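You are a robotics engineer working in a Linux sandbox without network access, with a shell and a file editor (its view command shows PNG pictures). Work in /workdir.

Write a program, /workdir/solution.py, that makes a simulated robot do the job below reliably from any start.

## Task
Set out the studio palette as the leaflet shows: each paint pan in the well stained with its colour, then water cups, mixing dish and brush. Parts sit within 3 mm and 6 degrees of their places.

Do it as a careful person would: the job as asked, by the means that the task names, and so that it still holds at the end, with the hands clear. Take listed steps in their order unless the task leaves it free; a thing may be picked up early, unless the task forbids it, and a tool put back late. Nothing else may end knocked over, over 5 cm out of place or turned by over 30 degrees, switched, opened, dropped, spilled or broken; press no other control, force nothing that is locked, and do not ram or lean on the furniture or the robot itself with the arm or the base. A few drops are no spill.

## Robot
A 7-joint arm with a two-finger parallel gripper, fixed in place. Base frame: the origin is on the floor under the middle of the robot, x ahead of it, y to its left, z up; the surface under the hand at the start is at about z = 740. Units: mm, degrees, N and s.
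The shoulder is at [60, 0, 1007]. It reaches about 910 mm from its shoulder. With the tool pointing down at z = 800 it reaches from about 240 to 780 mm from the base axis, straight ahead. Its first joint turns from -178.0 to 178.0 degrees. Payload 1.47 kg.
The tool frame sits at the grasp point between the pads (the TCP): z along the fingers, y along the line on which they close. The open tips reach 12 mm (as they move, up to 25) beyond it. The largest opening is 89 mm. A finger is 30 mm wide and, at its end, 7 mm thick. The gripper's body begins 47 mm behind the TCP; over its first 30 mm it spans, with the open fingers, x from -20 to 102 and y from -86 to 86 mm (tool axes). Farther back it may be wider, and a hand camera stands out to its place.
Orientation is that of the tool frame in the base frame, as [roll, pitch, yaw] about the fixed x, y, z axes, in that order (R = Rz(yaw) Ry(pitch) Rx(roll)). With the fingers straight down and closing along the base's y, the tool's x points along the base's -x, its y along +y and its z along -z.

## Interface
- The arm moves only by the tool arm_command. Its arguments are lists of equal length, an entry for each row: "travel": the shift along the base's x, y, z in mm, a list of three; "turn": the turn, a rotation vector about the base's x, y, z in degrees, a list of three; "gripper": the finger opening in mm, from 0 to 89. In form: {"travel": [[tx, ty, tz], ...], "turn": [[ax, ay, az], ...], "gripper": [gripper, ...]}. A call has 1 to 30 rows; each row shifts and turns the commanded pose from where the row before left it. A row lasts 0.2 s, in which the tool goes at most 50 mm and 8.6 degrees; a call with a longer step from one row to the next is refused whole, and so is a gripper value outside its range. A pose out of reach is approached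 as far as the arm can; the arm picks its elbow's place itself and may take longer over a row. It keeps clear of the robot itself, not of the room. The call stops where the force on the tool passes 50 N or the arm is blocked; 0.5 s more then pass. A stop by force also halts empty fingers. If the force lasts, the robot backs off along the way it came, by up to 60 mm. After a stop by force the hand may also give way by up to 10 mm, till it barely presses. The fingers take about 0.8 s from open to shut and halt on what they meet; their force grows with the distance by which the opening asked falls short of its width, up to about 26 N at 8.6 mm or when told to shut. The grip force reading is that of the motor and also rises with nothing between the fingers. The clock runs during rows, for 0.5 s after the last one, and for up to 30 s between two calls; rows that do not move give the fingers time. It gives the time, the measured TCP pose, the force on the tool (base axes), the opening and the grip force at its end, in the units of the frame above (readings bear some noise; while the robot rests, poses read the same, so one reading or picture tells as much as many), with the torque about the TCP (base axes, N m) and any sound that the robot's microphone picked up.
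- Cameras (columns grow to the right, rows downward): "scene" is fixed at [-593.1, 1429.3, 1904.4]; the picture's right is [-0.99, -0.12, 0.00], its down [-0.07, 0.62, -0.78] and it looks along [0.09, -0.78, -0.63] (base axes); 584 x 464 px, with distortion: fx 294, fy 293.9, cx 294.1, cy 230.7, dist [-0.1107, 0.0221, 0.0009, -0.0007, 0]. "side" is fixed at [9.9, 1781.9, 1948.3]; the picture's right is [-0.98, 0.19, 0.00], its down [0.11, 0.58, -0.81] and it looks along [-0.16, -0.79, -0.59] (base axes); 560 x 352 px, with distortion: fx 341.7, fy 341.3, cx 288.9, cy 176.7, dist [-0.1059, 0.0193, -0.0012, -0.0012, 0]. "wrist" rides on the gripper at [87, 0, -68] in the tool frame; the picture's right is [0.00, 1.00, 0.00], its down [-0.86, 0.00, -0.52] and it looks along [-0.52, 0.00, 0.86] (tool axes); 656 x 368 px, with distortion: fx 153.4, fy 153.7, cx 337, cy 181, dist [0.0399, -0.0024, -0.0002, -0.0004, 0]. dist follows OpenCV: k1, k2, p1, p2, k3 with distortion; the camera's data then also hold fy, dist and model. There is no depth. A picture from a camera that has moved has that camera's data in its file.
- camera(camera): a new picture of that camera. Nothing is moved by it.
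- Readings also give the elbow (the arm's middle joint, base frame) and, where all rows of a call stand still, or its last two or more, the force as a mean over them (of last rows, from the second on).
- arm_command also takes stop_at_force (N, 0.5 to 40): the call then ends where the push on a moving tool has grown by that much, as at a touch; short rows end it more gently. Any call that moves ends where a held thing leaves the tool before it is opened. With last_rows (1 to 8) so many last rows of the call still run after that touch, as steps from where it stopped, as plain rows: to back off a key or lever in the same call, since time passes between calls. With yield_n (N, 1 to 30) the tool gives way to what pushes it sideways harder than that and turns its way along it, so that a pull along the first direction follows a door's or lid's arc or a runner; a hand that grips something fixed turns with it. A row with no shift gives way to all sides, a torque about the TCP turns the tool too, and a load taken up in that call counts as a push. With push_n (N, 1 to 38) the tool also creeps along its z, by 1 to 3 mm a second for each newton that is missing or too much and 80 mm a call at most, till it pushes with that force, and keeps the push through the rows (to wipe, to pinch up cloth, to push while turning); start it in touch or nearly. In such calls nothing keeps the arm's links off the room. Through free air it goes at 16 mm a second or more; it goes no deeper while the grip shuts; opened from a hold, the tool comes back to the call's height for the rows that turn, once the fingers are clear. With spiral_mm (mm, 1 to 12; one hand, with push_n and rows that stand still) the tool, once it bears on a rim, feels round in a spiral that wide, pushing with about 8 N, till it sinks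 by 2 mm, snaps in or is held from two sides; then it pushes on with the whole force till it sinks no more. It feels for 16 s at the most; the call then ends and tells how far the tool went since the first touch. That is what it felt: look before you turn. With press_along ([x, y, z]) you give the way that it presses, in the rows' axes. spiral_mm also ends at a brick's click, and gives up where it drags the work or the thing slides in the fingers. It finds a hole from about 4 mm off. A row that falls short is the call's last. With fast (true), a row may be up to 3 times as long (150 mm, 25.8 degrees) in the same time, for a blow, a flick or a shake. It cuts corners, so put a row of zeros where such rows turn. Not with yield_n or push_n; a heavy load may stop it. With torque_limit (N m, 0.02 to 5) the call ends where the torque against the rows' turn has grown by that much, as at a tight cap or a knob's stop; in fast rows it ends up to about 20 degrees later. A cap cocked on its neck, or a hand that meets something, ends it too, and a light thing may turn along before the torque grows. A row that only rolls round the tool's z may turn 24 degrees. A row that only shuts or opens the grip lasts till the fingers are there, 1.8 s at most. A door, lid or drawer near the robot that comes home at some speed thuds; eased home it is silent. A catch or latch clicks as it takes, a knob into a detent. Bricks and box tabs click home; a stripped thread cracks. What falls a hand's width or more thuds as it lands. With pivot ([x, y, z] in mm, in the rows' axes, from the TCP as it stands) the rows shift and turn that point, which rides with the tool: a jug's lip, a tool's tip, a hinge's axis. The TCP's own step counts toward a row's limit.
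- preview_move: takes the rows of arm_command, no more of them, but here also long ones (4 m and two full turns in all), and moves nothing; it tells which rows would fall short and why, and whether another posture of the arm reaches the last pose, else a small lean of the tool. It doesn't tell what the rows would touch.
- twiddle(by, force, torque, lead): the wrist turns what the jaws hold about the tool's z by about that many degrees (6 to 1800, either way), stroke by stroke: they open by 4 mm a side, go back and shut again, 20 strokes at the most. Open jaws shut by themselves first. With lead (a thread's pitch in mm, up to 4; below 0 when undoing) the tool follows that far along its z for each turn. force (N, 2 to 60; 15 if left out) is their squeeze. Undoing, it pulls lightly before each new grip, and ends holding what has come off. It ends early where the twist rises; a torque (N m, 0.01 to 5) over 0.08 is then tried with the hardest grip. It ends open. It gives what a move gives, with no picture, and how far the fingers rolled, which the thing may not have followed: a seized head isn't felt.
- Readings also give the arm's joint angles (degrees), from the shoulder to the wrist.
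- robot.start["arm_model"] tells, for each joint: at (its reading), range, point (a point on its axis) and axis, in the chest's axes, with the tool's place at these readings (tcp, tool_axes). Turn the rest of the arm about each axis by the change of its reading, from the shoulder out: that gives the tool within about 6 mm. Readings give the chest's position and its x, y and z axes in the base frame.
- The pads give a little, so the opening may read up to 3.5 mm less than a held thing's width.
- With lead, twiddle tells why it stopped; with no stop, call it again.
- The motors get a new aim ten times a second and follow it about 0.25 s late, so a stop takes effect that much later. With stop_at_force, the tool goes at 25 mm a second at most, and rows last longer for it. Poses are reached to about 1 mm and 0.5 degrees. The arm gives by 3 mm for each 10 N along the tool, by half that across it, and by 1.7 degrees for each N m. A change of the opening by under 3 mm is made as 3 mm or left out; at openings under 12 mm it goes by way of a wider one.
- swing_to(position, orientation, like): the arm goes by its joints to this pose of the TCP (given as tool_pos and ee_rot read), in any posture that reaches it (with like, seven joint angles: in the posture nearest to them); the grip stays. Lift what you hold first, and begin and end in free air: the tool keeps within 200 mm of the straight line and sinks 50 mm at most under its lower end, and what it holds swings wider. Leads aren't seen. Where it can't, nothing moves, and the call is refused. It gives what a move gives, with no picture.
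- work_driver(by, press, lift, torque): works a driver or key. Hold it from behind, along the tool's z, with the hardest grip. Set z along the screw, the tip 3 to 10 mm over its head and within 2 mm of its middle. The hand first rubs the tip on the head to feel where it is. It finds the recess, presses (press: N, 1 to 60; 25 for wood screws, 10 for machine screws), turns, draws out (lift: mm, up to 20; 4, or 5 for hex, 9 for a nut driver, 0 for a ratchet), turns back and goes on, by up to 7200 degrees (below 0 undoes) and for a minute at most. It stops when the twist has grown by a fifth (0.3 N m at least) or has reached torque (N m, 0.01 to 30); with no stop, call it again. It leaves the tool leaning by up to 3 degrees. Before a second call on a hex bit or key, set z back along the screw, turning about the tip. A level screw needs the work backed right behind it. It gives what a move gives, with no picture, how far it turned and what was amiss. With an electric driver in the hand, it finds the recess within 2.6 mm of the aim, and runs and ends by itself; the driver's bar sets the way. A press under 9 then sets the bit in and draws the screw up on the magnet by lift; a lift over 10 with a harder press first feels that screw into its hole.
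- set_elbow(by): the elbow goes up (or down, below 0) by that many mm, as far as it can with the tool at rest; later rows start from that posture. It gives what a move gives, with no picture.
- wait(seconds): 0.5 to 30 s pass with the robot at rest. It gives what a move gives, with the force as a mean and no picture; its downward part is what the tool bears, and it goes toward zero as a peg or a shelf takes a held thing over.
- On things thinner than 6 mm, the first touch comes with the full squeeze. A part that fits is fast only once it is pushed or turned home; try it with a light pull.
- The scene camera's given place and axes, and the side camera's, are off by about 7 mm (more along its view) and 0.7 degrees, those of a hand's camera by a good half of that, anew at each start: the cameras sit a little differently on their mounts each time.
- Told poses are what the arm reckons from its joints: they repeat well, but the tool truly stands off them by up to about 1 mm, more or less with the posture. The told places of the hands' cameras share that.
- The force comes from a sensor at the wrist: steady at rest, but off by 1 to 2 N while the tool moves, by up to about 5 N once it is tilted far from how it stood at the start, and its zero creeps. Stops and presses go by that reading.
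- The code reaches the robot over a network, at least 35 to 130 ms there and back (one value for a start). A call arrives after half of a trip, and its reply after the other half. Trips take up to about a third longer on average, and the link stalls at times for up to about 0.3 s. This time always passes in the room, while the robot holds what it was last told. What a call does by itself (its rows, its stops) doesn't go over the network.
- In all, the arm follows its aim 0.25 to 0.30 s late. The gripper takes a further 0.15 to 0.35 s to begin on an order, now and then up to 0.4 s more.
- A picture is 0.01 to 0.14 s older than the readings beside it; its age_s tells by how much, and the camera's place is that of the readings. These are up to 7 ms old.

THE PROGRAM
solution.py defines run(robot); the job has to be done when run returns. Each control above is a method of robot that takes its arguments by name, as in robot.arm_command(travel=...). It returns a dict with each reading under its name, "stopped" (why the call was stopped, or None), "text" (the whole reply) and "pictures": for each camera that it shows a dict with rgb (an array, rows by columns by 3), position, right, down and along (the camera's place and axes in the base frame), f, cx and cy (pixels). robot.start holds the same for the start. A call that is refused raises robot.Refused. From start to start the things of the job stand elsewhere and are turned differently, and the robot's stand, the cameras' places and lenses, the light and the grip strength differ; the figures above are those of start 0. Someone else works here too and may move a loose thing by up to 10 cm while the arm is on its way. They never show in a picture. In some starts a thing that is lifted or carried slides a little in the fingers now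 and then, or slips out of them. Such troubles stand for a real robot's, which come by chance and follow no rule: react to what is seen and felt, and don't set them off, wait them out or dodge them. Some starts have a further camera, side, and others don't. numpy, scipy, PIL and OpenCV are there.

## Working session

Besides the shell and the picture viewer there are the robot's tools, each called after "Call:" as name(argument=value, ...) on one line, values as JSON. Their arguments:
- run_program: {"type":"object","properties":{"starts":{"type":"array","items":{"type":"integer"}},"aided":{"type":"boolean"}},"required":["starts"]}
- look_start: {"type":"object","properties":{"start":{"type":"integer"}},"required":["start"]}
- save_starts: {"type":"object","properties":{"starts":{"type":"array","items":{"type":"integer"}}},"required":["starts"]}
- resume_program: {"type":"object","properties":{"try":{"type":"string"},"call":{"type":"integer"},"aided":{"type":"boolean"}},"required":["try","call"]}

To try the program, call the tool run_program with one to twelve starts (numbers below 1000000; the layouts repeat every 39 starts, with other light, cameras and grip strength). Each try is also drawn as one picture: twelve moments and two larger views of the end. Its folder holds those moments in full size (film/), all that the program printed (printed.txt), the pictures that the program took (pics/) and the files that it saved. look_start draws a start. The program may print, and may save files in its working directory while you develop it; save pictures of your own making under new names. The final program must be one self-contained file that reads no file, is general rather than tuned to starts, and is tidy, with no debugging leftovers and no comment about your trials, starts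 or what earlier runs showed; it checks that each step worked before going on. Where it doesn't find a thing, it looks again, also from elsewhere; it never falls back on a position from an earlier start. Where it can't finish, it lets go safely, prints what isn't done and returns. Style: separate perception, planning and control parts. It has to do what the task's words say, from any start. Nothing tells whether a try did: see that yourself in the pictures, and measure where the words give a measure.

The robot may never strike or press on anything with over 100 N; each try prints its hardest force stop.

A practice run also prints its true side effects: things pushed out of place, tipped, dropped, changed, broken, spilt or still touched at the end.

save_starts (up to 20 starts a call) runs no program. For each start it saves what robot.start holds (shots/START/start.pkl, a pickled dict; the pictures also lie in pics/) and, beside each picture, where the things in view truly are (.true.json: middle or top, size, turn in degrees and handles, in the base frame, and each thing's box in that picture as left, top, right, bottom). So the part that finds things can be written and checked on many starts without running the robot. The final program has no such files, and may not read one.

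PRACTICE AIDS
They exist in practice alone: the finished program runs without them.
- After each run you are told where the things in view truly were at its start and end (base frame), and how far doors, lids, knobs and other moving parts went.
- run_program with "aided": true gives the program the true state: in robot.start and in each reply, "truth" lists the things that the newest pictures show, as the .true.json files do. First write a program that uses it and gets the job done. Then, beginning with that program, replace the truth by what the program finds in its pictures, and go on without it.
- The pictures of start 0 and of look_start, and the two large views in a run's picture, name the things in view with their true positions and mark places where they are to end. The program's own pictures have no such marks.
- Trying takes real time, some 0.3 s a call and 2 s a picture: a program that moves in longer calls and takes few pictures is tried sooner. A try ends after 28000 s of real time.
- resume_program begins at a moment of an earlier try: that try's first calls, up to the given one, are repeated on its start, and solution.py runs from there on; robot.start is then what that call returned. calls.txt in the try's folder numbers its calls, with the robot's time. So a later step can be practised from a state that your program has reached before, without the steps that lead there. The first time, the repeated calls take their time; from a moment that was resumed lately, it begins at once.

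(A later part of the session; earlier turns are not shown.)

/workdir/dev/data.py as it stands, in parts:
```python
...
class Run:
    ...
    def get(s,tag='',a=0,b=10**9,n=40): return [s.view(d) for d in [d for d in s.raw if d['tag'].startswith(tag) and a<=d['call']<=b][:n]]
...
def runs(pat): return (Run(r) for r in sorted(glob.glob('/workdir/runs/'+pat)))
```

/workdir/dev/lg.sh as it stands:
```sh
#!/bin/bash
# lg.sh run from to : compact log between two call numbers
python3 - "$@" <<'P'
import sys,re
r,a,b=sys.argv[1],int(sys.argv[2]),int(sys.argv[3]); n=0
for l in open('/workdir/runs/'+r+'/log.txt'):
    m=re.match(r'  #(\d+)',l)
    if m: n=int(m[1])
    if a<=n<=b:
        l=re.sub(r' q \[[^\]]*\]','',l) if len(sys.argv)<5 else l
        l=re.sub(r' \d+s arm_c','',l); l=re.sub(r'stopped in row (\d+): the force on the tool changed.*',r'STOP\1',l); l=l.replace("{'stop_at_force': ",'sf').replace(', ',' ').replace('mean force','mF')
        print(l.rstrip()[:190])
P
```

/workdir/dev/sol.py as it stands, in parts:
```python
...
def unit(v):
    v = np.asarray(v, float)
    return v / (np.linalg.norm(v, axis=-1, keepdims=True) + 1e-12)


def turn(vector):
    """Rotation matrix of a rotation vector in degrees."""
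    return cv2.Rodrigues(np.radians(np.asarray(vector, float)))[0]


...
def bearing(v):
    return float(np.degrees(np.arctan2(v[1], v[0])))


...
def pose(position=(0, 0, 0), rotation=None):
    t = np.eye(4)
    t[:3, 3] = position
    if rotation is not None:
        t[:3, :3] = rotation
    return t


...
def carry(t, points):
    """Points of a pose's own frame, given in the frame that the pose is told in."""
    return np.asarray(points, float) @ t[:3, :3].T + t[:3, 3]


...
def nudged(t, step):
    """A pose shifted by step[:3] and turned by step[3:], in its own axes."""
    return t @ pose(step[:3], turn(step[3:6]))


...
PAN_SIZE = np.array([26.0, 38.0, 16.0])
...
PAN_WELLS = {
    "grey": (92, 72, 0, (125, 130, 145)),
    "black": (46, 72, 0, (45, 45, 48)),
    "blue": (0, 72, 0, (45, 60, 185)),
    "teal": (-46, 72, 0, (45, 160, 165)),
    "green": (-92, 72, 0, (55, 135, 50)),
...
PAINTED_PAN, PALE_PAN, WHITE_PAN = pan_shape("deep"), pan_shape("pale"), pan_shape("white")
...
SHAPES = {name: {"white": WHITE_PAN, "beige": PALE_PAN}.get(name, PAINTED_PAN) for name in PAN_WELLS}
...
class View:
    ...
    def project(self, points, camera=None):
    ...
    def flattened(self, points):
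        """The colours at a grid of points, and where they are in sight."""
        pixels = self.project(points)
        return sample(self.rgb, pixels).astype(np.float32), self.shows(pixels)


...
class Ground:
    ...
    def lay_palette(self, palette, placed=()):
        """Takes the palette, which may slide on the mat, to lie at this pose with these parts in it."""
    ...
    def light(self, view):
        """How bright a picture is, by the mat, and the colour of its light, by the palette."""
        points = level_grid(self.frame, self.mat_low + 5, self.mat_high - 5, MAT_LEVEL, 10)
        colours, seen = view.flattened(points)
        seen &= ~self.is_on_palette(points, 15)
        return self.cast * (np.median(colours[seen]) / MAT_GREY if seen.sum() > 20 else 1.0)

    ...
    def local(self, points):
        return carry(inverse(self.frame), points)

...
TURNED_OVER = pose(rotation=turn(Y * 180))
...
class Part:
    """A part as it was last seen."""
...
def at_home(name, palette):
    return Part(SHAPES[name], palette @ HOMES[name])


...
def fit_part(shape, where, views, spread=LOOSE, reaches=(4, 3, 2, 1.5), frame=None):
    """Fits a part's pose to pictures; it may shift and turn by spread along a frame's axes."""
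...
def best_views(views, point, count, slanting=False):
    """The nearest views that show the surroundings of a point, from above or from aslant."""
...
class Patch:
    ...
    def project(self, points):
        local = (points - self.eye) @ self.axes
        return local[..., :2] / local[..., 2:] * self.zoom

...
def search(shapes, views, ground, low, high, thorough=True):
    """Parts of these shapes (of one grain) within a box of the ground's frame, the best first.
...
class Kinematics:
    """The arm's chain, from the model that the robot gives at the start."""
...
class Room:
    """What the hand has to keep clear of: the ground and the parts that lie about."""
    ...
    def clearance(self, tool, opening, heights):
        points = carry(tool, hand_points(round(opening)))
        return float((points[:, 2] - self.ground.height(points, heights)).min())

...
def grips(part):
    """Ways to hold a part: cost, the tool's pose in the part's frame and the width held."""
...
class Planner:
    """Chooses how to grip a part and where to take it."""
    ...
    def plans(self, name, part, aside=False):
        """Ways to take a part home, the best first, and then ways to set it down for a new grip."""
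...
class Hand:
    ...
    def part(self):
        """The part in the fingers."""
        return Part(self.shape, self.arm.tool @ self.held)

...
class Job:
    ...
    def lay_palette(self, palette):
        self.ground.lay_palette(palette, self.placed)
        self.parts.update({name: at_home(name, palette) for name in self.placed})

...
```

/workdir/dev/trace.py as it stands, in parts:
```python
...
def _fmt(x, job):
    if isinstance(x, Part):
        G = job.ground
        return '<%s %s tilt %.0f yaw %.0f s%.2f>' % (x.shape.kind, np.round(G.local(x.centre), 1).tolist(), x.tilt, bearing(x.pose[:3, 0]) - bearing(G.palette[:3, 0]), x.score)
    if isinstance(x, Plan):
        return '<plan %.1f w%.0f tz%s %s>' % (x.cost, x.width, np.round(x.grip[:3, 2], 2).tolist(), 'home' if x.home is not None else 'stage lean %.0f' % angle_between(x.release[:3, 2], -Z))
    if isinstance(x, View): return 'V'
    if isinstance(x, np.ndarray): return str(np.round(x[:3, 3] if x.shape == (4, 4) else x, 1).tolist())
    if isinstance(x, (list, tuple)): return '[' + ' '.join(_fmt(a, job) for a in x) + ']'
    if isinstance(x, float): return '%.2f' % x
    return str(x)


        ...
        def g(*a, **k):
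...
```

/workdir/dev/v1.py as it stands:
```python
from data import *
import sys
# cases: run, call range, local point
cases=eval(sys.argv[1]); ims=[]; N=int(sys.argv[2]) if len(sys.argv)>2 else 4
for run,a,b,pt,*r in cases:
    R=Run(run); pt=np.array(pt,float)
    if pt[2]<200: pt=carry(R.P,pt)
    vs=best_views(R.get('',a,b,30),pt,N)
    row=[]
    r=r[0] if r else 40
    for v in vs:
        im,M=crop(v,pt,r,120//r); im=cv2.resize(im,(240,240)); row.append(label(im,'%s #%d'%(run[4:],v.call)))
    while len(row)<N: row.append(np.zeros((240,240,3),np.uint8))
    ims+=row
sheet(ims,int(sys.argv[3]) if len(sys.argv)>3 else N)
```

```bash
cd /workdir/runs; grep -l "" */log.txt | wc -l; grep -h "stopped\|sound\|thud" 014_start*/log.txt | grep -v "force on the tool changed" | sed 's/q \[[^]]*\]//' | cut -c1-260 | head -20; echo; for f in 01[0-4]*/log.txt 00[5-9]*/log.txt; do n=$(grep -c "left the\|slipped\|no longer" $f); c=$(grep -c "> take" $f); echo -n "${f%%/*}:$n/$c "; done
```

```text
40
  #538 1074s arm_c 11  [494.8, 297.4, 833.3] [179.9, -0.1, 45.1] F [0.1, 0.3, 0.1] w 25.9 0.0  stopped in row 11: the held thing left the tool; the commanded pose is now the measured one
!! put_home TROUBLE the arm was stopped on its way
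EVENTS survey missing ['blue', 'green', 'second cup'] #131; survey missing ['grey', 'blue', 'green', 'second cup'] #267; survey missing [] #327; short 3.4 black #368; short 3.3 black #373; jiggled 2.5 #374; unseated white #473; put_home:brown the arm was stopp
  #182 433s arm_c 3  [374.0, -319.7, 804.7] [-179.9, -0.2, -56.7] F [0.0, -0.1, 0.1] w 25.6 0.0  stopped in row 3: the held thing left the tool; the commanded pose is now the measured one
  #544 918s arm_c 13  [448.7, 313.6, 847.1] [-174.7, -11.4, 29.7] F [0.1, -1.1, -0.6] w 26.1 0.1  stopped in row 10: the held thing left the tool; the commanded pose is now the measured one
!! put_home TROUBLE the arm was stopped on its way
  #584 970s arm_c 3  [509.1, 296.8, 813.9] [-179.9, 0.3, -15.0] F [-0.2, -0.9, -0.5] w 26.1 0.1  stopped in row 3: the held thing left the tool; the commanded pose is now the measured one
EVENTS staged orange #365; set_down:orange the place is out of reach #392; set_down:orange the place is out of reach #401; set_down:orange the place is out of reach #410; set_down:orange the place is out of reach #419; put_home:second cup the arm was stopped o
  #102 292s arm_c 15  [747.8, 126.1, 811.6] [-180.0, 0.1, 40.4] F [-0.2, -0.3, -0.2] w 25.6 0.0  stopped in row 1: the held thing left the tool; the commanded pose is now the measured one
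!! put_home TROUBLE the arm was stopped on its way
EVENTS put_home:grey the arm was stopped on its way #102; staged teal #191; staged beige #279; staged brown #358; staged yellow #401; set_down:orange the place is out of reach #472; set_down:orange the place is out of reach #481; set_down:orange the place is o
  #412 721s arm_c 13  [485.9, 256.4, 795.2] [-180.0, 15.3, 30.8] F [-0.8, -0.2, 0.3] w 26.0 0.1  stopped in row 13: the held thing left the tool; the commanded pose is now the measured one
!! set_down TROUBLE the arm was stopped on its way
EVENTS staged blue #160; staged white #248; staged brown #333; staged yellow #375; set_down:gold the arm was stopped on its way #412; doubtful ['gold'] #577; doubtful ['gold'] #617; doubtful ['brush'] #657; slid brush [-0.7  0.2  4. ] p0.0 #673; slid brush [-0

010_start0:0/0 010_start5:0/0 011_start0:0/0 011_start39:0/0 012_start0:0/14 013_start0:0/22 013_start1:2/18 013_start15:0/21 013_start4:0/25 014_start16:1/15 014_start2:0/21 014_start22:1/22 014_start3:2/22 014_start37:1/25 014_start6:0/26 014_start8:1/24 014_start9:0/21 006_start1:0/0 006_start2:0/0 006_start4:0/0 007_start15:0/0 007_start16:0/0 007_start19:0/0 007_start22:0/0 007_start23:0/0 007_start32:0/0 007_start37:0/0 007_start8:0/0 007_start9:0/0 008_start19:0/0 008_start8:0/0 009_start0:0/211 
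```

```bash
cd /workdir/dev; export OMP_NUM_THREADS=1; python3 v1.py "[('015_start7',775,907,(529,264,786),60),('015_start7',1106,1183,(60,0,10),120),('015_start7',1213,1239,(295,439,781),120),('015_start10',569,600,(64,24,10),120),('015_start10',833,859,(225,599,778),120),('015_start13',614,650,(64,-24,10),60),('015_start14',1035,1049,(451,40,784),120),('015_start14',722,750,(100,60,10),120),('015_start16',290,366,(330,474,770),40),('015_start16',802,888,(329,473,783),40)]" 3 6
```

```text
(no output)
```

View /workdir/view/a.png

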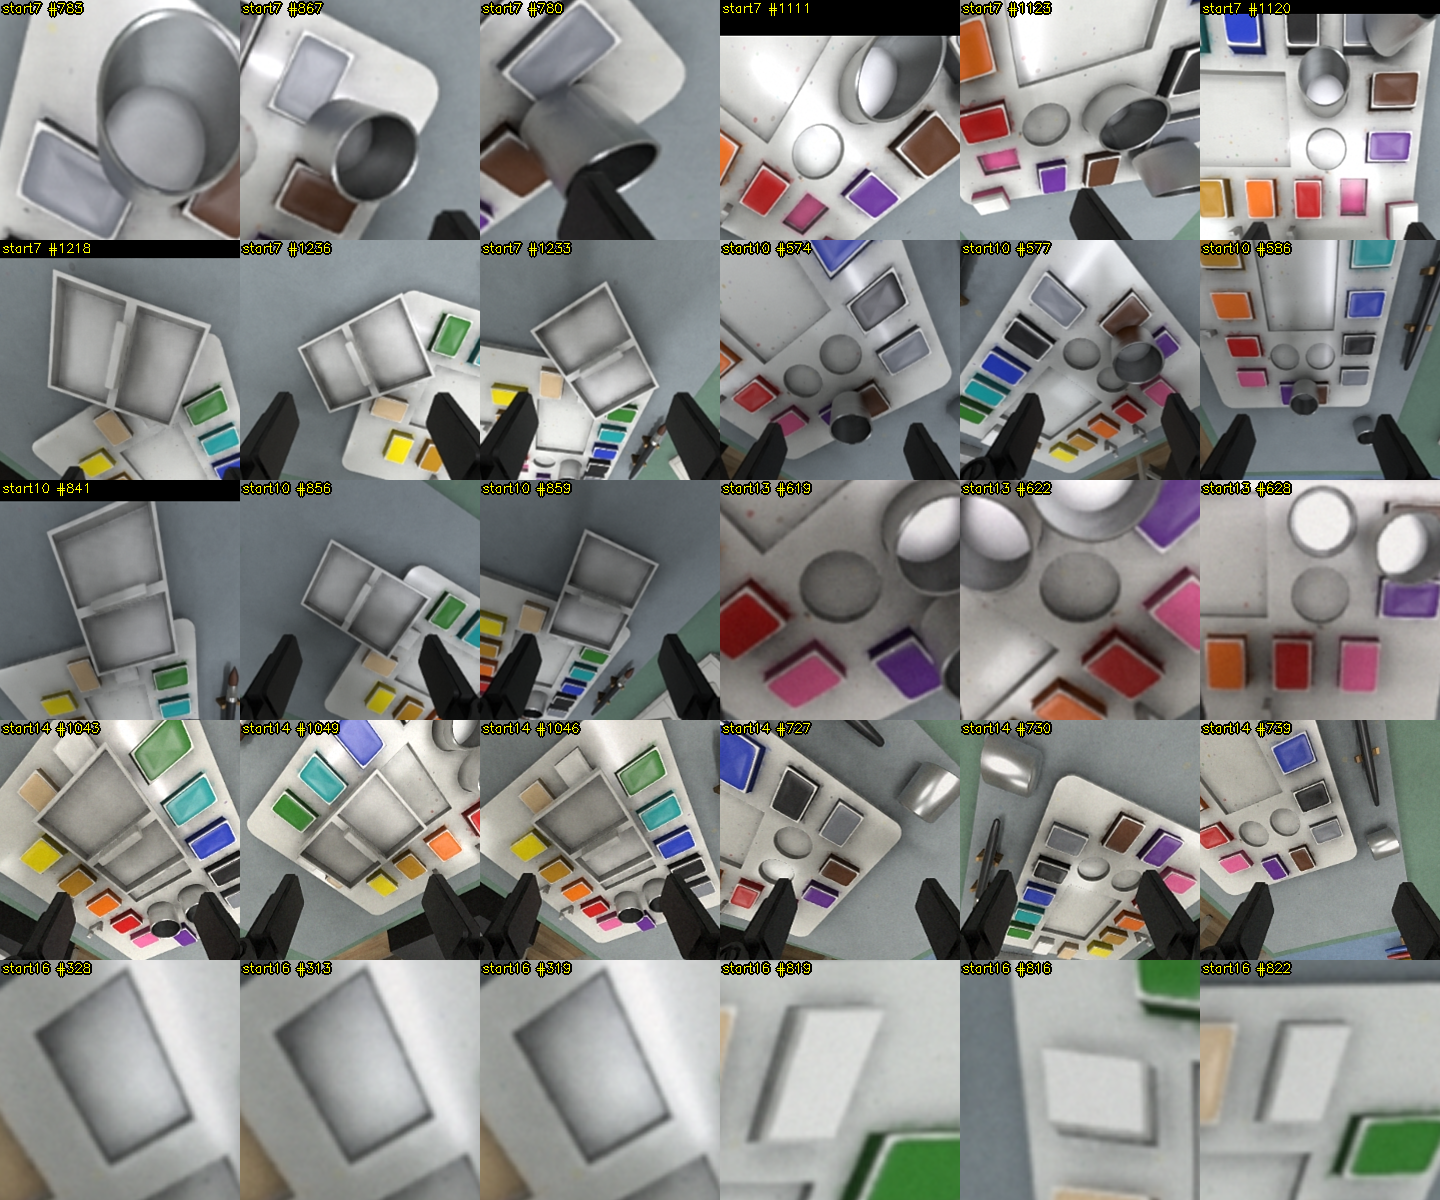

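```bash
cd /workdir/dev; export OMP_NUM_THREADS=1; ls ../shots 2>/dev/null | head -3; ls ../start0; cat >> data.py <<'E'
import re
def parse_part(name,txt,G):
    m=re.match(r'<(\w+) \[([^\]]*)\] tilt (\S+) yaw (\S+) s([\d.]+)>',txt); c=[float(x) for x in m[2].replace(',',' ').split()]; t=float(m[3]); y=float(m[4])
    R=G.frame[:3,:3]@turn(Z*y)@(turn(Y*t) if t>45 else np.eye(3)) if t<45 or t>135 else G.frame[:3,:3]@turn(Z*y)@turn(Y*t)
    return Part(SHAPES[name],pose(carry(G.frame,c),R),float(m[5]))
def scene(R,call):
    """ground with placed parts and the known parts at a call"""
    G=R.G; placed=set(); parts={}; n=0; cur=None; pal=R.F
    for l in open(R.dir+'/log.txt'):
        m=re.match(r'  #(\d+)',l)
        if m: n=int(m[1])
        if n>call: break
        if l.startswith('< survey') or '< survey' in l[:14]: parts={}
        m=re.match(r'=   ([a-z ]+) (<.*>)',l)
        if m: parts[m[1]]=parse_part(m[1],m[2],G)
        m=re.match(r'> set_out \[([a-z ]+)\]',l)
        if m: cur=m[1]; placed.discard(cur)
        if l.startswith('<< bring_home True'): placed.add(cur)
        m=re.match(r'<+ lay_palette None \[([^\]]*)\]',l)
        if m: pal=nudged(R.F,np.array([float(x) for x in m[1].split()]))
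    G.lay_palette(pal,placed); parts.update({k:at_home(k,pal) for k in placed})
    return G,parts,placed
def fmt(p,G): return None if p is None else '<%s %s tilt %.0f yaw %.0f s%.2f>'%('white' if p.shape is WHITE_PAN else p.shape.kind,G.local(p.centre).round(1),p.tilt,bearing(p.pose[:3,0])-bearing(G.frame[:3,0]),p.score)
E
cat > t1.py <<'E'
from data import *
cases=[('015_start7',455,475,(431,135,772),'pink'),('015_start11',297,330,(425,422,765),'teal'),('015_start12',489,520,(468,341,770),'purple'),('015_start12',682,730,(465,407,765),'brown'),('015_start12',885,920,(278,481,759),'yellow'),('015_start12',1036,1062,(563,222,759),'orange')]
for run,a,b,pt,name in cases:
    R=Run(run); G,parts,placed=scene(R,a); pt=np.array(pt,float); vs=R.get('seek',a,b,30); s=G.local(pt)[:2]
    print(run,name,G.local(pt).round(),[ (v.call,int(np.linalg.norm(v.eye-pt))) for v in vs])
    for grp in (vs[:2],vs[2:5],vs[5:8]):
        if not grp: continue
        fits=search([PAINTED_PAN,WHITE_PAN],grp,G,s-16,s+16)
        for f in fits[:3]: print('   ',grp[0].call,fmt(f,G))
E
python3 t1.py
```

```text
0
1
10
pics
015_start7 pink [140. -94.   8.] [(460, 168), (463, 129), (466, 164), (469, 194), (472, 215), (475, 254)]
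    460 <white [140.8 -94.4   4.3] tilt 8 yaw 187 s0.49>
    460 <white [140.2 -94.1   8. ] tilt 178 yaw 6 s0.42>
    460 <pan [140.1 -94.1   8. ] tilt 177 yaw 5 s0.38>
    466 <white [140.3 -94.    4.8] tilt 6 yaw 186 s0.53>
    466 <white [139.5 -93.8   8.4] tilt 177 yaw 5 s0.43>
    466 <pan [139.8 -94.1   8.4] tilt 175 yaw 6 s0.40>
    475 <white [137.3 -93.    8.2] tilt 8 yaw 187 s0.54>
    475 <white [137.7 -92.8   9.6] tilt 159 yaw 5 s0.46>
    475 <pan [141.4 -95.4   6.2] tilt 178 yaw 7 s0.35>
015_start11 teal [-17.   4.   1.] [(302, 167), (305, 171), (308, 219), (311, 231), (314, 217), (317, 254), (320, 269), (323, 258)]
    302 <white [-14.8  -1.5  -2.8] tilt 12 yaw 122 s0.40>
    302 <pan [-15.4  -0.6   1. ] tilt 178 yaw -58 s0.32>
    302 <white [-15.4  -0.8   0.8] tilt 177 yaw -59 s0.30>
    308 <white [-15.   -1.1  -3. ] tilt 8 yaw 121 s0.45>
    308 <white [-14.9  -0.6  -0.3] tilt 161 yaw -58 s0.33>
    308 <pan [-15.3  -0.4   1.1] tilt 179 yaw -58 s0.33>
    317 <white [-15.4  -0.3  -2. ] tilt 4 yaw 121 s0.42>
    317 <white [-15.3  -0.2   0.5] tilt 166 yaw -59 s0.37>
    317 <pan [-15.8   0.5   2.9] tilt 175 yaw -59 s0.30>
015_start12 purple [ 19. -23.   6.] [(494, 138), (497, 184), (500, 240), (503, 214), (506, 177), (509, 214), (512, 251), (515, 279)]
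    494 <white [ 18.  -23.2   1.7] tilt 9 yaw 91 s0.46>
    494 <pan [ 17.6 -23.1   5.8] tilt 166 yaw -88 s0.37>
    494 <white [ 17.8 -21.9   8.3] tilt 164 yaw -95 s0.27>
    500 <white [ 18. -23.   2.] tilt 7 yaw 92 s0.52>
    500 <white [ 17.9 -23.4   3.7] tilt 176 yaw -91 s0.40>
    500 <pan [ 17.5 -23.2   5.5] tilt 167 yaw -88 s0.36>
    509 <white [ 18.1 -22.1   2.2] tilt 9 yaw 92 s0.51>
    509 <white [ 17.6 -23.    3. ] tilt 178 yaw -91 s0.39>
    509 <pan [ 17.3 -22.8   5. ] tilt 166 yaw -88 s0.35>
015_start12 brown [-29.  21.   1.] [(687, 136), (690, 189), (693, 251), (696, 216), (699, 179), (702, 143), (705, 173), (708, 180), (711, 217), (714, 253), (717, 290), (720, 195), (723, 178), (726, 138)]
    687 <white [-28.9  22.3  -1.3] tilt 4 yaw 104 s0.47>
    687 <white [-22.7  28.6  25.7] tilt 90 yaw 13 s0.40>
    687 <pan [-29.4  21.3  -0.1] tilt 178 yaw -76 s0.34>
    693 <white [-29.9  22.3  -3.2] tilt 6 yaw 104 s0.48>
    693 <white [-29.6  22.1   0.1] tilt 177 yaw -76 s0.42>
    693 <pan [-29.5  22.1   0.5] tilt 177 yaw -76 s0.38>
    702 <white [-29.4  23.5  -3.4] tilt 11 yaw 104 s0.53>
    702 <white [-29.1  21.8   1.6] tilt 179 yaw -76 s0.44>
    702 <pan [-29.1  22.    1.5] tilt 179 yaw -76 s0.39>
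015_start12 yellow [-214.  -58.   -5.] [(890, 226), (893, 152), (896, 179), (899, 232), (902, 284), (905, 321), (908, 267), (911, 212)]
    890 <white [-213.2  -58.1   -5.2] tilt 6 yaw 103 s0.56>
    890 <white [-215.   -59.6   -7.5] tilt 171 yaw -78 s0.43>
    890 <white [-209.7  -59.8   -0.3] tilt 93 yaw 163 s0.40>
    896 <white [-214.3  -58.7   -8.2] tilt 7 yaw 104 s0.67>
    896 <white [-213.6  -58.6   -4.8] tilt 178 yaw -76 s0.53>
    896 <pan [-213.6  -58.7   -4.6] tilt 179 yaw -76 s0.46>
    905 <white [-214.2  -58.7   -8.3] tilt 5 yaw 104 s0.68>
    905 <white [-213.8  -58.6   -5.7] tilt 173 yaw -76 s0.55>
    905 <pan [-213.7  -58.5   -4.6] tilt 177 yaw -76 s0.48>
015_start12 orange [171. -40.  -5.] [(1041, 139), (1044, 171), (1047, 241), (1050, 209), (1053, 199), (1056, 236), (1059, 247), (1062, 280)]
    1041 <white [171.6 -39.7  -7.2] tilt 3 yaw 164 s0.66>
    1041 <white [171.3 -39.5  -4.6] tilt 178 yaw -16 s0.49>
    1041 <pan [171.4 -39.5  -4.5] tilt 178 yaw -16 s0.43>
    1047 <white [171.6 -39.3  -7.7] tilt 2 yaw 164 s0.66>
    1047 <white [171.3 -39.2  -4.2] tilt 172 yaw -16 s0.53>
    1047 <pan [171.4 -39.3  -4.1] tilt 176 yaw -16 s0.45>
    1056 <white [171.5 -39.   -8. ] tilt 2 yaw 164 s0.68>
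    1056 <white [171.7 -39.   -8.1] tilt 1 yaw 164 s0.68>
    1056 <white [171.6 -38.8  -5. ] tilt 175 yaw -17 s0.57>
```

```bash
cd /workdir/dev; export OMP_NUM_THREADS=1; cat > t2.py <<'E'
from data import *
def strips(part,views,ground):
    width,length,height=PAN_SIZE
    along=np.linspace(-0.3,0.3,7)[None,:,None]
    out=[]
    for view in best_views(views,part.centre,5):
        for o,run,half in ((X,Y*length,width/2),(Y,X*width,length/2)):
            for side in (-1,1):
                n=part.pose[:3,:3]@(side*o); c=n@unit(view.eye-part.centre)
                pts=side*o*half+along*run+Z*np.array([2.7,-3.6])[:,None,None]
                col,seen=view.flattened(carry(part.pose,pts))
                px=np.linalg.norm(view.project(carry(part.pose,side*o*half+Z*6.8))-view.project(carry(part.pose,side*o*half-Z*1.5)))
                if c>0.2 and seen.mean()>0.7: out.append((px,np.median(col[0],0)/ground.light(view),np.median(col[1],0)/ground.light(view)))
    return sorted(out,key=lambda o:-o[0])
cases=[('015_start7',455,475,(431,135,772),'pink'),('015_start11',297,330,(425,422,765),'teal'),('015_start12',489,520,(468,341,770),'purple'),('015_start12',682,730,(465,407,765),'brown'),('015_start12',885,920,(278,481,759),'yellow'),('015_start12',1036,1062,(563,222,759),'orange')]
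for run,a,b,pt,name in cases:
    R=Run(run); G,parts,placed=scene(R,a); pt=np.array(pt,float); vs=R.get('seek',a,b,30); s=G.local(pt)[:2]
    print(run,name,PAN_WELLS[name][3])
    for grp in (vs[:2],vs[2:5]):
        fits=[f for f in search([PAINTED_PAN],grp,G,s-16,s+16) if f.tilt>135]
        print('   ',[(round(o[0],1),o[1].round().tolist(),int(o[2].mean())) for o in strips(fits[0],grp,G)[:3]])
for R in runs('01[45]_start*'):
    G=R.G; txt=open(R.dir+'/log.txt').read()
    for name in ('white','grey','black','beige'):
        m=re.search(r'> pick \[%s (<.*?>) .*#(\d+)'%name,txt)
        if not m: continue
        p=parse_part(name,m[1],G)
        if p.tilt>3: continue
        vs=R.get('seek:'+name,int(m[2])-8,int(m[2]),3)
        if name=='white': p=fit_part(PAINTED_PAN,p.pose@TURNED_OVER,vs)
        print(R.name,name,'%.2f'%p.score,[(round(o[0],1),o[1].round().tolist(),int(o[2].mean())) for o in strips(p,vs,G)[:3]])
E
python3 t2.py | sed 's/np.float64//g; s/\.0,/,/g; s/\.0\]/]/g' > o.txt; head -18 o.txt; for n in white grey black beige; do grep " $n " o.txt | head -9 | cut -c5-150; done
```

```text
015_start7 pink (210, 98, 153)
    [((5.3), [79, 39, 53], 106), ((5.2), [81, 40, 55], 100), ((4.3), [119, 110, 116], 130)]
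    [((3.6), [96, 73, 79], 133), ((3.6), [88, 46, 61], 103), ((2.6), [95, 74, 81], 127)]
015_start11 teal (45, 160, 165)
    [((4.9), [13, 42, 42], 80), ((4.7), [26, 58, 58], 117), ((4.7), [24, 44, 42], 86)]
    [((3.2), [79, 88, 87], 107), ((3.0), [25, 46, 44], 87), ((2.9), [31, 53, 54], 111)]
015_start12 purple (95, 45, 150)
    [((6.7), [45, 27, 66], 116), ((5.7), [47, 35, 67], 134), ((4.8), [47, 32, 69], 137)]
    [((4.7), [47, 28, 69], 124), ((4.0), [81, 80, 93], 138), ((3.7), [47, 31, 72], 132)]
015_start12 brown (92, 62, 46)
    []
    [((3.6), [33, 32, 32], 109), ((3.5), [27, 21, 19], 94), ((2.0), [32, 31, 32], 115)]
015_start12 yellow (210, 200, 33)
    [((4.8), [78, 74, 22], 93)]
    [((3.9), [75, 72, 21], 89), ((3.3), [83, 80, 28], 94)]
015_start12 orange (218, 116, 33)
    [((4.4), [60, 32, 23], 62)]
    [((3.2), [108, 96, 93], 61), ((2.7), [86, 56, 49], 146), ((2.6), [99, 77, 67], 134)]
start16 white 0.36 [((5.5), [82, 86, 85], 147), ((4.0), [98, 100, 99], 136)]
start3 white 0.34 [((4.9), [93, 96, 98], 152), ((4.7), [68, 70, 70], 104), ((3.7), [86, 89, 90], 100)]
start37 white 0.36 [((5.3), [84, 86, 84], 133), ((4.9), [88, 90, 89], 142), ((4.6), [109, 114, 110], 121)]
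start6 white 0.32 [((4.6), [91, 96, 92], 101), ((4.4), [96, 99, 100], 160), ((2.6), [102, 106, 104], 114)]
start8 white 0.44 [((2.0), [120, 123, 124], 149), ((1.8), [160, 163, 162], 160)]
start9 white 0.50 [((1.9), [100, 104, 100], 175), ((1.8), [85, 89, 89], 140)]
start10 white 0.37 [((5.2), [85, 89, 89], 143), ((5.0), [73, 76, 76], 100), ((4.9), [97, 101, 102], 141)]
start11 white 0.39 [((4.4), [88, 90, 87], 149), ((4.2), [96, 97, 96], 139), ((4.1), [81, 84, 84], 101)]
start12 white 0.37 [((4.3), [96, 100, 101], 163), ((3.6), [94, 99, 99], 113)]
start16 grey 0.54 [((4.2), [58, 63, 66], 66), ((4.2), [122, 127, 138], 165)]
start2 grey 0.57 [((4.5), [89, 92, 93], 71), ((4.4), [72, 73, 77], 77), ((4.4), [45, 48, 51], 68)]
start22 grey 0.62 [((4.0), [45, 49, 53], 81), ((3.8), [52, 56, 61], 93)]
start3 grey 0.60 [((4.5), [109, 113, 116], 108), ((4.4), [90, 93, 98], 136), ((4.1), [56, 57, 60], 72)]
start37 grey 0.61 [((4.3), [51, 55, 57], 85), ((4.1), [54, 58, 63], 88)]
start6 grey 0.60 [((4.2), [49, 51, 56], 80), ((4.0), [56, 59, 64], 94)]
start8 grey 0.64 [((4.2), [51, 54, 58], 86), ((3.9), [48, 53, 58], 83)]
start9 grey 0.62 [((4.0), [70, 72, 75], 68), ((4.0), [55, 58, 61], 89), ((3.9), [46, 50, 53], 77)]
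start10 grey 0.52 [((4.3), [127, 129, 130], 74), ((4.2), [106, 110, 120], 113), ((2.0), [133, 137, 139], 58)]
start16 black 0.61 [((4.5), [114, 115, 113], 23), ((4.3), [50, 53, 54], 174)]
start2 black 0.58 [((4.3), [23, 26, 22], 93), ((4.2), [19, 23, 21], 68)]
start22 black 0.64 [((5.9), [15, 17, 16], 40), ((5.8), [15, 15, 16], 61), ((5.8), [14, 16, 15], 50)]
start3 black 0.69 [((4.3), [23, 24, 23], 100), ((4.2), [14, 16, 14], 57)]
start37 black 0.65 [((4.4), [65, 68, 65], 56), ((4.3), [20, 20, 17], 71), ((4.2), [25, 25, 22], 92)]
start8 black 0.65 [((4.3), [12, 15, 15], 80), ((3.9), [16, 17, 20], 82)]
start9 black 0.68 [((3.8), [19, 21, 22], 99), ((3.6), [16, 19, 17], 78)]
start10 black 0.63 [((4.5), [14, 15, 15], 72), ((4.3), [16, 17, 19], 83)]
start12 black 0.68 [((4.2), [19, 22, 23], 83), ((4.1), [16, 18, 20], 72)]
start16 beige 0.41 [((4.7), [201, 190, 164], 194), ((4.5), [191, 169, 136], 164), ((4.5), [147, 128, 100], 124)]
start2 beige 0.46 [((4.3), [83, 73, 57], 70), ((4.1), [88, 79, 63], 76)]
start22 beige 0.52 [((4.2), [146, 130, 106], 132), ((3.9), [152, 139, 121], 113), ((3.8), [123, 120, 111], 88)]
start3 beige 0.55 [((4.3), [83, 73, 57], 79), ((4.0), [93, 82, 65], 89)]
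start37 beige 0.54 [((4.2), [120, 111, 97], 96), ((4.2), [142, 133, 117], 53), ((1.3), [166, 161, 147], 140)]
start6 beige 0.54 [((4.2), [90, 79, 62], 82), ((4.1), [96, 85, 70], 91)]
start8 beige 0.53 [((4.2), [94, 83, 66], 93), ((4.0), [94, 84, 65], 93)]
start9 beige 0.56 [((3.8), [84, 76, 59], 77), ((3.6), [81, 72, 60], 80)]
start10 beige 0.55 [((2.6), [162, 158, 146], 99), ((2.5), [157, 150, 135], 135), ((2.5), [111, 101, 83], 98)]
```

```bash
cd /workdir/dev; export OMP_NUM_THREADS=1; cat > t3.py <<'E'
from data import *
import sys
def kin(R):
    return Kinematics(pickle.load(open('/workdir/shots/0/start.pkl','rb')))
CASES=[('015_start5','blue',346),('015_start5','purple',591),('015_start11','yellow',590),('015_start16','white',366),('015_start16','red',734),('015_start7','mixing dish',1239),('015_start10','mixing dish',859),('015_start13','mixing dish',775),('015_start14','mixing dish',1049)]
def load(run,name,call):
    R=Run(run); G,parts,placed=scene(R,call); txt=open(R.dir+'/log.txt').read()
    m=[m for m in re.finditer(r'> pick \[%s (<.*?>) .*#(\d+)'%name,txt) if int(m[2])<=call][-1]
    p=parse_part(name,m[1],G); vs=R.get('seek:'+name,int(m[2])-9,int(m[2]),3)
    p=max((fit_part(p.shape,p.pose@pose(rotation=turn(a)),vs) for a in [X*0,X*20,-X*20,Y*20,-Y*20]),key=lambda q:q.score) if 3<p.tilt<1000 or 'tilt 0' not in m[1] else p
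    parts[name]=p
    return R,G,parts,p,m[1]
if __name__=='__main__':
  for run,name,call in CASES:
    R,G,parts,p,t=load(run,name,call); K=kin(R)
    room=Room(G,[q for n,q in parts.items() if n!=name])
    t0=time.time(); plans=list(Planner(K,room).plans(name,p))
    gs=list(grips(p)); cl=[min(room.clearance(p.pose@g[1],g[2]+s,room.tight) for s in (0,9)) for g in gs]
    print(run,name,t,fmt(p,G),len(gs),'best clear %.1f'%max(cl),'free',sum(c>1.2 for c in cl),'plans',len(plans),'%.1fs'%(time.time()-t0))
    for pl in plans[:2]: print('    cost %.1f w%.0f'%(pl.cost,pl.width),pl.grip[:3,3].round(1),pl.grip[:3,2].round(2),pl.home is not None)
E
python3 t3.py
```

```text
015_start5 blue <pan [74.6, 25.5, 6.4] tilt 15 yaw 101 s0.56> <pan [74.4 26.1  6.6] tilt 16 yaw 102 s0.52> 80 best clear 2.0 free 2 plans 6 0.2s
    cost 4.5 w26 [ 0.   0.  26.3] [ 0.  0. -1.] True
    cost 4.6 w26 [ 0.   0.  26.3] [ 0.  0. -1.] True
015_start5 purple <pan [23.8, 42.7, 8.0] tilt 0 yaw 67 s0.56> <pan [23.8 42.7  8. ] tilt 0 yaw 67 s0.56> 80 best clear 1.8 free 4 plans 8 0.2s
    cost 1.4 w38 [-6.6  0.  24.7] [ 0.26  0.   -0.97] False
    cost 2.3 w38 [-6.6  0.  24.7] [ 0.26  0.   -0.97] False
015_start11 yellow <pan [-397.3, -40.8, -16.0] tilt 0 yaw 46 s0.59> <pan [-397.3  -40.8  -16. ] tilt 0 yaw 46 s0.59> 80 best clear 1.4 free 4 plans 0 0.2s
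015_start16 white <pan [-121.9, 23.5, -0.9] tilt 7 yaw 91 s0.37> <white [-122.1   23.4   -0.9] tilt 8 yaw 91 s0.36> 68 best clear -2.6 free 0 plans 0 0.1s
015_start16 red <pan [122.7, 124.3, -5.0] tilt 0 yaw 53 s0.58> <pan [122.7 124.3  -5. ] tilt 0 yaw 53 s0.58> 80 best clear -2.3 free 0 plans 0 0.1s
015_start7 mixing dish <dish [-170.8, 23.4, 17.4] tilt 14 yaw 223 s0.66> <dish [-170.8   23.5   17.4] tilt 13 yaw 223 s0.65> 48 best clear 30.4 free 42 plans 12 0.7s
    cost 0.4 w7 [ 0.   0.  29.5] [ 0.  0. -1.] True
    cost 0.8 w7 [ 0.  0. 32.] [ 0.  0. -1.] True
015_start10 mixing dish <dish [-184.0, 37.3, 13.9] tilt 13 yaw 180 s0.64> <dish [-184.    37.3   14.3] tilt 13 yaw 180 s0.64> 54 best clear 32.3 free 47 plans 12 0.9s
    cost 0.4 w7 [ 0.   0.  29.5] [ 0.  0. -1.] True
    cost 0.8 w7 [ 0.  0. 32.] [ 0.  0. -1.] True
015_start13 mixing dish <dish [-52.9, 8.5, 19.8] tilt 5 yaw 180 s0.61> <dish [-52.9   8.6  19.7] tilt 5 yaw 180 s0.62> 54 best clear 34.1 free 42 plans 12 0.5s
    cost 0.2 w7 [ 0.   0.  29.5] [ 0.  0. -1.] True
    cost 0.6 w7 [ 0.  0. 32.] [ 0.  0. -1.] True
015_start14 mixing dish <dish [-60.3, 5.4, 20.7] tilt 6 yaw 181 s0.60> <dish [-60.1   5.4  20.6] tilt 6 yaw 181 s0.63> 54 best clear 34.9 free 42 plans 12 0.5s
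    cost 0.2 w7 [ 0.   0.  29.5] [ 0.  0. -1.] True
    cost 0.6 w7 [ 0.  0. 32.] [ 0.  0. -1.] True
```

```bash
cd /workdir; dev/lg.sh 015_start5 316 347 | grep -v "off " | cut -c1-170 | grep -v "shot\| [0-9]* \[.*w 88.8" | head -50; dev/lg.sh 015_start16 290 366 | grep -v "^  #\|^=\|off " | cut -c1-200
```

```text
  #317 8  [417.1 333.3 835.5] [-179.8 -0.1 98.3] F [0.9 -0.5 -0.3] w 38.0 28.4
  #318 3  [372.7 407.8 835.2] [-179.9 0.2 120.4] F [0.7 0.0 -0.4] w 48.1 0.1
  #319 1  [372.0 408.0 835.0] [-179.9 0.1 120.4] F [0.7 0.1 0.1] w 26.0 0.1 mF: [0.65 0.16 0.12]
FORCED DROP blue [55. 57. 72.]
!!! put_home TROUBLE the arm was stopped on its way
!! bring_home TROUBLE the arm was stopped on its way
>> free_the_hand [blue] #319 861s
  #320 1  [372.0 408.0 835.1] [-179.9 0.1 120.4] F [0.5 0.2 0.2] w 46.7 0.1 mF: [0.64 0.18 0.11]
  #321 3  [371.9 408.3 847.8] [-180.0 0.1 120.4] F [0.4 -0.2 0.4] w 46.7 0.1
  #322 1  [372.0 408.1 869.3] [-180.0 0.1 120.4] F [0.3 -0.1 0.1] w 46.7 0.2
<< free_the_hand None
>> bring_home [blue] #322 864s
<<< clear_the_way False
>>> seek [blue <pan [55.4 56.5 17.0] tilt 0 yaw 165 s0.00> 128] #322 864s
  #324 3  [376.0 390.7 827.9] [179.9 0.1 102.4] F [0.6 0.2 0.1] w 88.7 0.1
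  #327 14  [354.6 406.2 827.8] [179.9 0.2 2.4] F [0.4 -0.4 -0.1] w 88.7 0.0
<<<< confirmed None best <pan [54.8 56.4 17.0] tilt 0 yaw 175 s0.07>
<<<< recognise None
  #330 5  [386.4 398.5 883.4] [-179.8 0.1 -32.5] F [0.4 0.2 0.0] w 88.7 0.0
  #333 12  [365.4 398.1 885.0] [180.0 -15.1 52.5] F [0.4 -0.2 0.2] w 88.7 0.0
  #336 12  [360.9 417.5 883.7] [179.8 0.0 137.6] F [0.5 -0.1 -0.2] w 88.7 0.1
<<<< recognise <pan [74.5 25.8 5.9] tilt 15 yaw 101 s0.41>
  #339 2  [371.7 364.6 828.6] [179.9 0.0 135.7] F [0.6 0.2 0.1] w 88.7 0.1
  #342 12  [349.9 353.5 831.3] [-180.0 -14.8 50.5] F [0.1 -0.2 0.3] w 88.7 0.1
  #345 12  [355.9 377.5 827.5] [179.9 -0.2 -34.3] F [0.8 -0.2 0.4] w 88.7 0.0
<<<< confirmed <pan [74.6 25.5 6.4] tilt 15 yaw 101 s0.56> best <pan [74.6 25.5 6.4] tilt 15 yaw 101 s0.56>
<<< seek [<pan [74.6 25.5 6.4] tilt 15 yaw 101 s0.56> [V V V]]
<<< is_home False
>>> pick [blue <pan [74.6 25.5 6.4] tilt 15 yaw 101 s0.56> [V V V]] #346 917s
<<< pick None
<<< clear_the_way False
!! bring_home TROUBLE there is no way to grip it
>> free_the_hand [blue] #346 917s
<< free_the_hand None
>> bring_home [blue] #346 917s
<<< clear_the_way False
>>> seek [blue <pan [74.6 25.5 6.4] tilt 15 yaw 101 s0.56> 128] #346 917s
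<< free_the_hand None
>> bring_home [white] #292 900s
<<< clear_the_way False
>>> seek [white <pan [-122.1 22.9 1.0] tilt 0 yaw -90 s0.00> 128] #292 900s
<<<< confirmed None best <pan [-122.1 23.4 -4.6] tilt 178 yaw 89 s0.07>
<<<< recognise None
<<<< recognise <pan [-69.2 -9.3 1.0] tilt 0 yaw 175 s0.44>
<<<< confirmed <pan [-68.4 -8.8 1.0] tilt 0 yaw 176 s0.35> best <pan [-68.4 -8.8 1.0] tilt 0 yaw 176 s0.35>
<<< seek [<pan [-68.4 -8.8 1.0] tilt 0 yaw 176 s0.35> [V V]]
<<< is_home False
>>> pick [white <pan [-68.4 -8.8 1.0] tilt 0 yaw 176 s0.35> [V V]] #313 949s
!!! pick TROUBLE the part has moved
!! bring_home TROUBLE the part has moved
>> free_the_hand [white] #316 952s
<< free_the_hand None
>> bring_home [white] #316 952s
<<< clear_the_way False
>>> seek [white <pan [-68.4 -8.8 1.0] tilt 0 yaw 176 s0.35> 128] #316 952s
<<<< confirmed <pan [-68.1 -8.9 1.0] tilt 0 yaw 177 s0.35> best <pan [-68.1 -8.9 1.0] tilt 0 yaw 177 s0.35>
<<< seek [<pan [-68.1 -8.9 1.0] tilt 0 yaw 177 s0.35> [V V]]
<<< is_home False
>>> pick [white <pan [-68.1 -8.9 1.0] tilt 0 yaw 177 s0.35> [V V]] #322 961s
!!! pick TROUBLE the part has moved
!! bring_home TROUBLE the part has moved
>> free_the_hand [white] #325 966s
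<< free_the_hand None
>> bring_home [white] #325 966s
<<< clear_the_way False
>>> seek [white <pan [-68.1 -8.9 1.0] tilt 0 yaw 177 s0.35> 128] #325 966s
<<<< confirmed <pan [-68.1 -8.8 1.0] tilt 0 yaw 176 s0.35> best <pan [-68.1 -8.8 1.0] tilt 0 yaw 176 s0.35>
<<< seek [<pan [-68.1 -8.8 1.0] tilt 0 yaw 176 s0.35> [V V]]
<<< is_home False
>>> pick [white <pan [-68.1 -8.8 1.0] tilt 0 yaw 176 s0.35> [V V]] #331 973s
!!! pick TROUBLE the part has moved
!! bring_home TROUBLE the part has moved
>> free_the_hand [white] #334 979s
<< free_the_hand None
>> bring_home [white] #334 979s
<<< clear_the_way False
>>> seek [white <pan [-68.1 -8.8 1.0] tilt 0 yaw 176 s0.35> 128] #334 979s
<<<< confirmed <pan [-68.3 -9.0 1.0] tilt 0 yaw 177 s0.35> best <pan [-68.3 -9.0 1.0] tilt 0 yaw 177 s0.35>
<<< seek [<pan [-68.3 -9.0 1.0] tilt 0 yaw 177 s0.35> [V V]]
<<< is_home False
>>> pick [white <pan [-68.3 -9.0 1.0] tilt 0 yaw 177 s0.35> [V V]] #340 987s
>>>> take [<pan [-68.4 -8.9 1.0] tilt 0 yaw 176 s0.24> [0.0 0.0 25.6] 38.00] #343 994s
<<<< take None [0.4 0.0 25.8]
<<< pick <plan 1.1 w38 tz[0.0 0.0 -1.0] home>
>>> put_home [white <plan 1.1 w38 tz[0.0 0.0 -1.0] home>] #347 1002s
<<<< look V held [0. 0. 0.] p0.0 | firm 0.01 slid 0.07 [0.5 0.  2.7] p-0.0
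<<<< palette_nearby [[401.9 369.8 763.9] 0.68] [ 2.77  0.92  0.    0.    0.   -0.21]
<<<< lay_palette None [ 2.8  0.9  0.   0.   0.  -0.2]
<<<< lower 7.29
<<<< look V held [0. 0. 0.] p0.0 | firm 0.01 slid 0.07 [ 0.5 -0.   2.7] p-0.0
<<<< palette_nearby [[399.7 371.2 763.9] 0.87] [-2.54 -0.65  0.    0.    0.    0.25]
<<<< lay_palette None [0.2 0.3 0.  0.  0.  0. ]
<<<< lower 0.29
<<< put_home None
<<<< palette_nearby [[399.5 371.2 763.9] 0.86] [-0.1  -0.13  0.    0.    0.   -0.03]
<<<< sits_right False white [<pan [-120.9 21.9 1.0] tilt 0 yaw 90 s0.17>] [1.5 0.  0.1]
<<< is_home False
<< bring_home False
>> bring_home [white] #360 1029s
<<< clear_the_way False
>>> seek [white <pan [-121.8 22.9 1.3] tilt 0 yaw 90 s0.00> 128] #360 1029s
<<<< confirmed <pan [-121.9 23.5 -0.9] tilt 7 yaw 91 s0.37> best <pan [-121.9 23.5 -0.9] tilt 7 yaw 91 s0.37>
<<< seek [<pan [-121.9 23.5 -0.9] tilt 7 yaw 91 s0.37> [V V]]
<<<< palette_nearby [[399.5 371.2 763.9] 0.92] [-0.15 -0.08  0.    0.    0.   -0.02]
<<<< palette_nearby [[399.6 371.5 763.9] 0.90] [-0.24  0.19  0.    0.    0.   -0.11]
<<<< sits_right False white [<pan [-122.7 24.0 1.0] tilt 0 yaw 91 s0.27> <pan [-121.7 23.3 -1.1] tilt 7 yaw 91 s0.37>] [0.1 2.1 7.6]
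<<< is_home False
>>> pick [white <pan [-121.9 23.5 -0.9] tilt 7 yaw 91 s0.37> [V V]] #366 1037s
<<< pick None
<<< clear_the_way False
!! bring_home TROUBLE there is no way to grip it
>> free_the_hand [white] #366 1037s
<< free_the_hand None
>> bring_home [white] #366 1037s
<<< clear_the_way False
>>> seek [white <pan [-121.9 23.5 -0.9] tilt 7 yaw 91 s0.37> 128] #366 1037s
```

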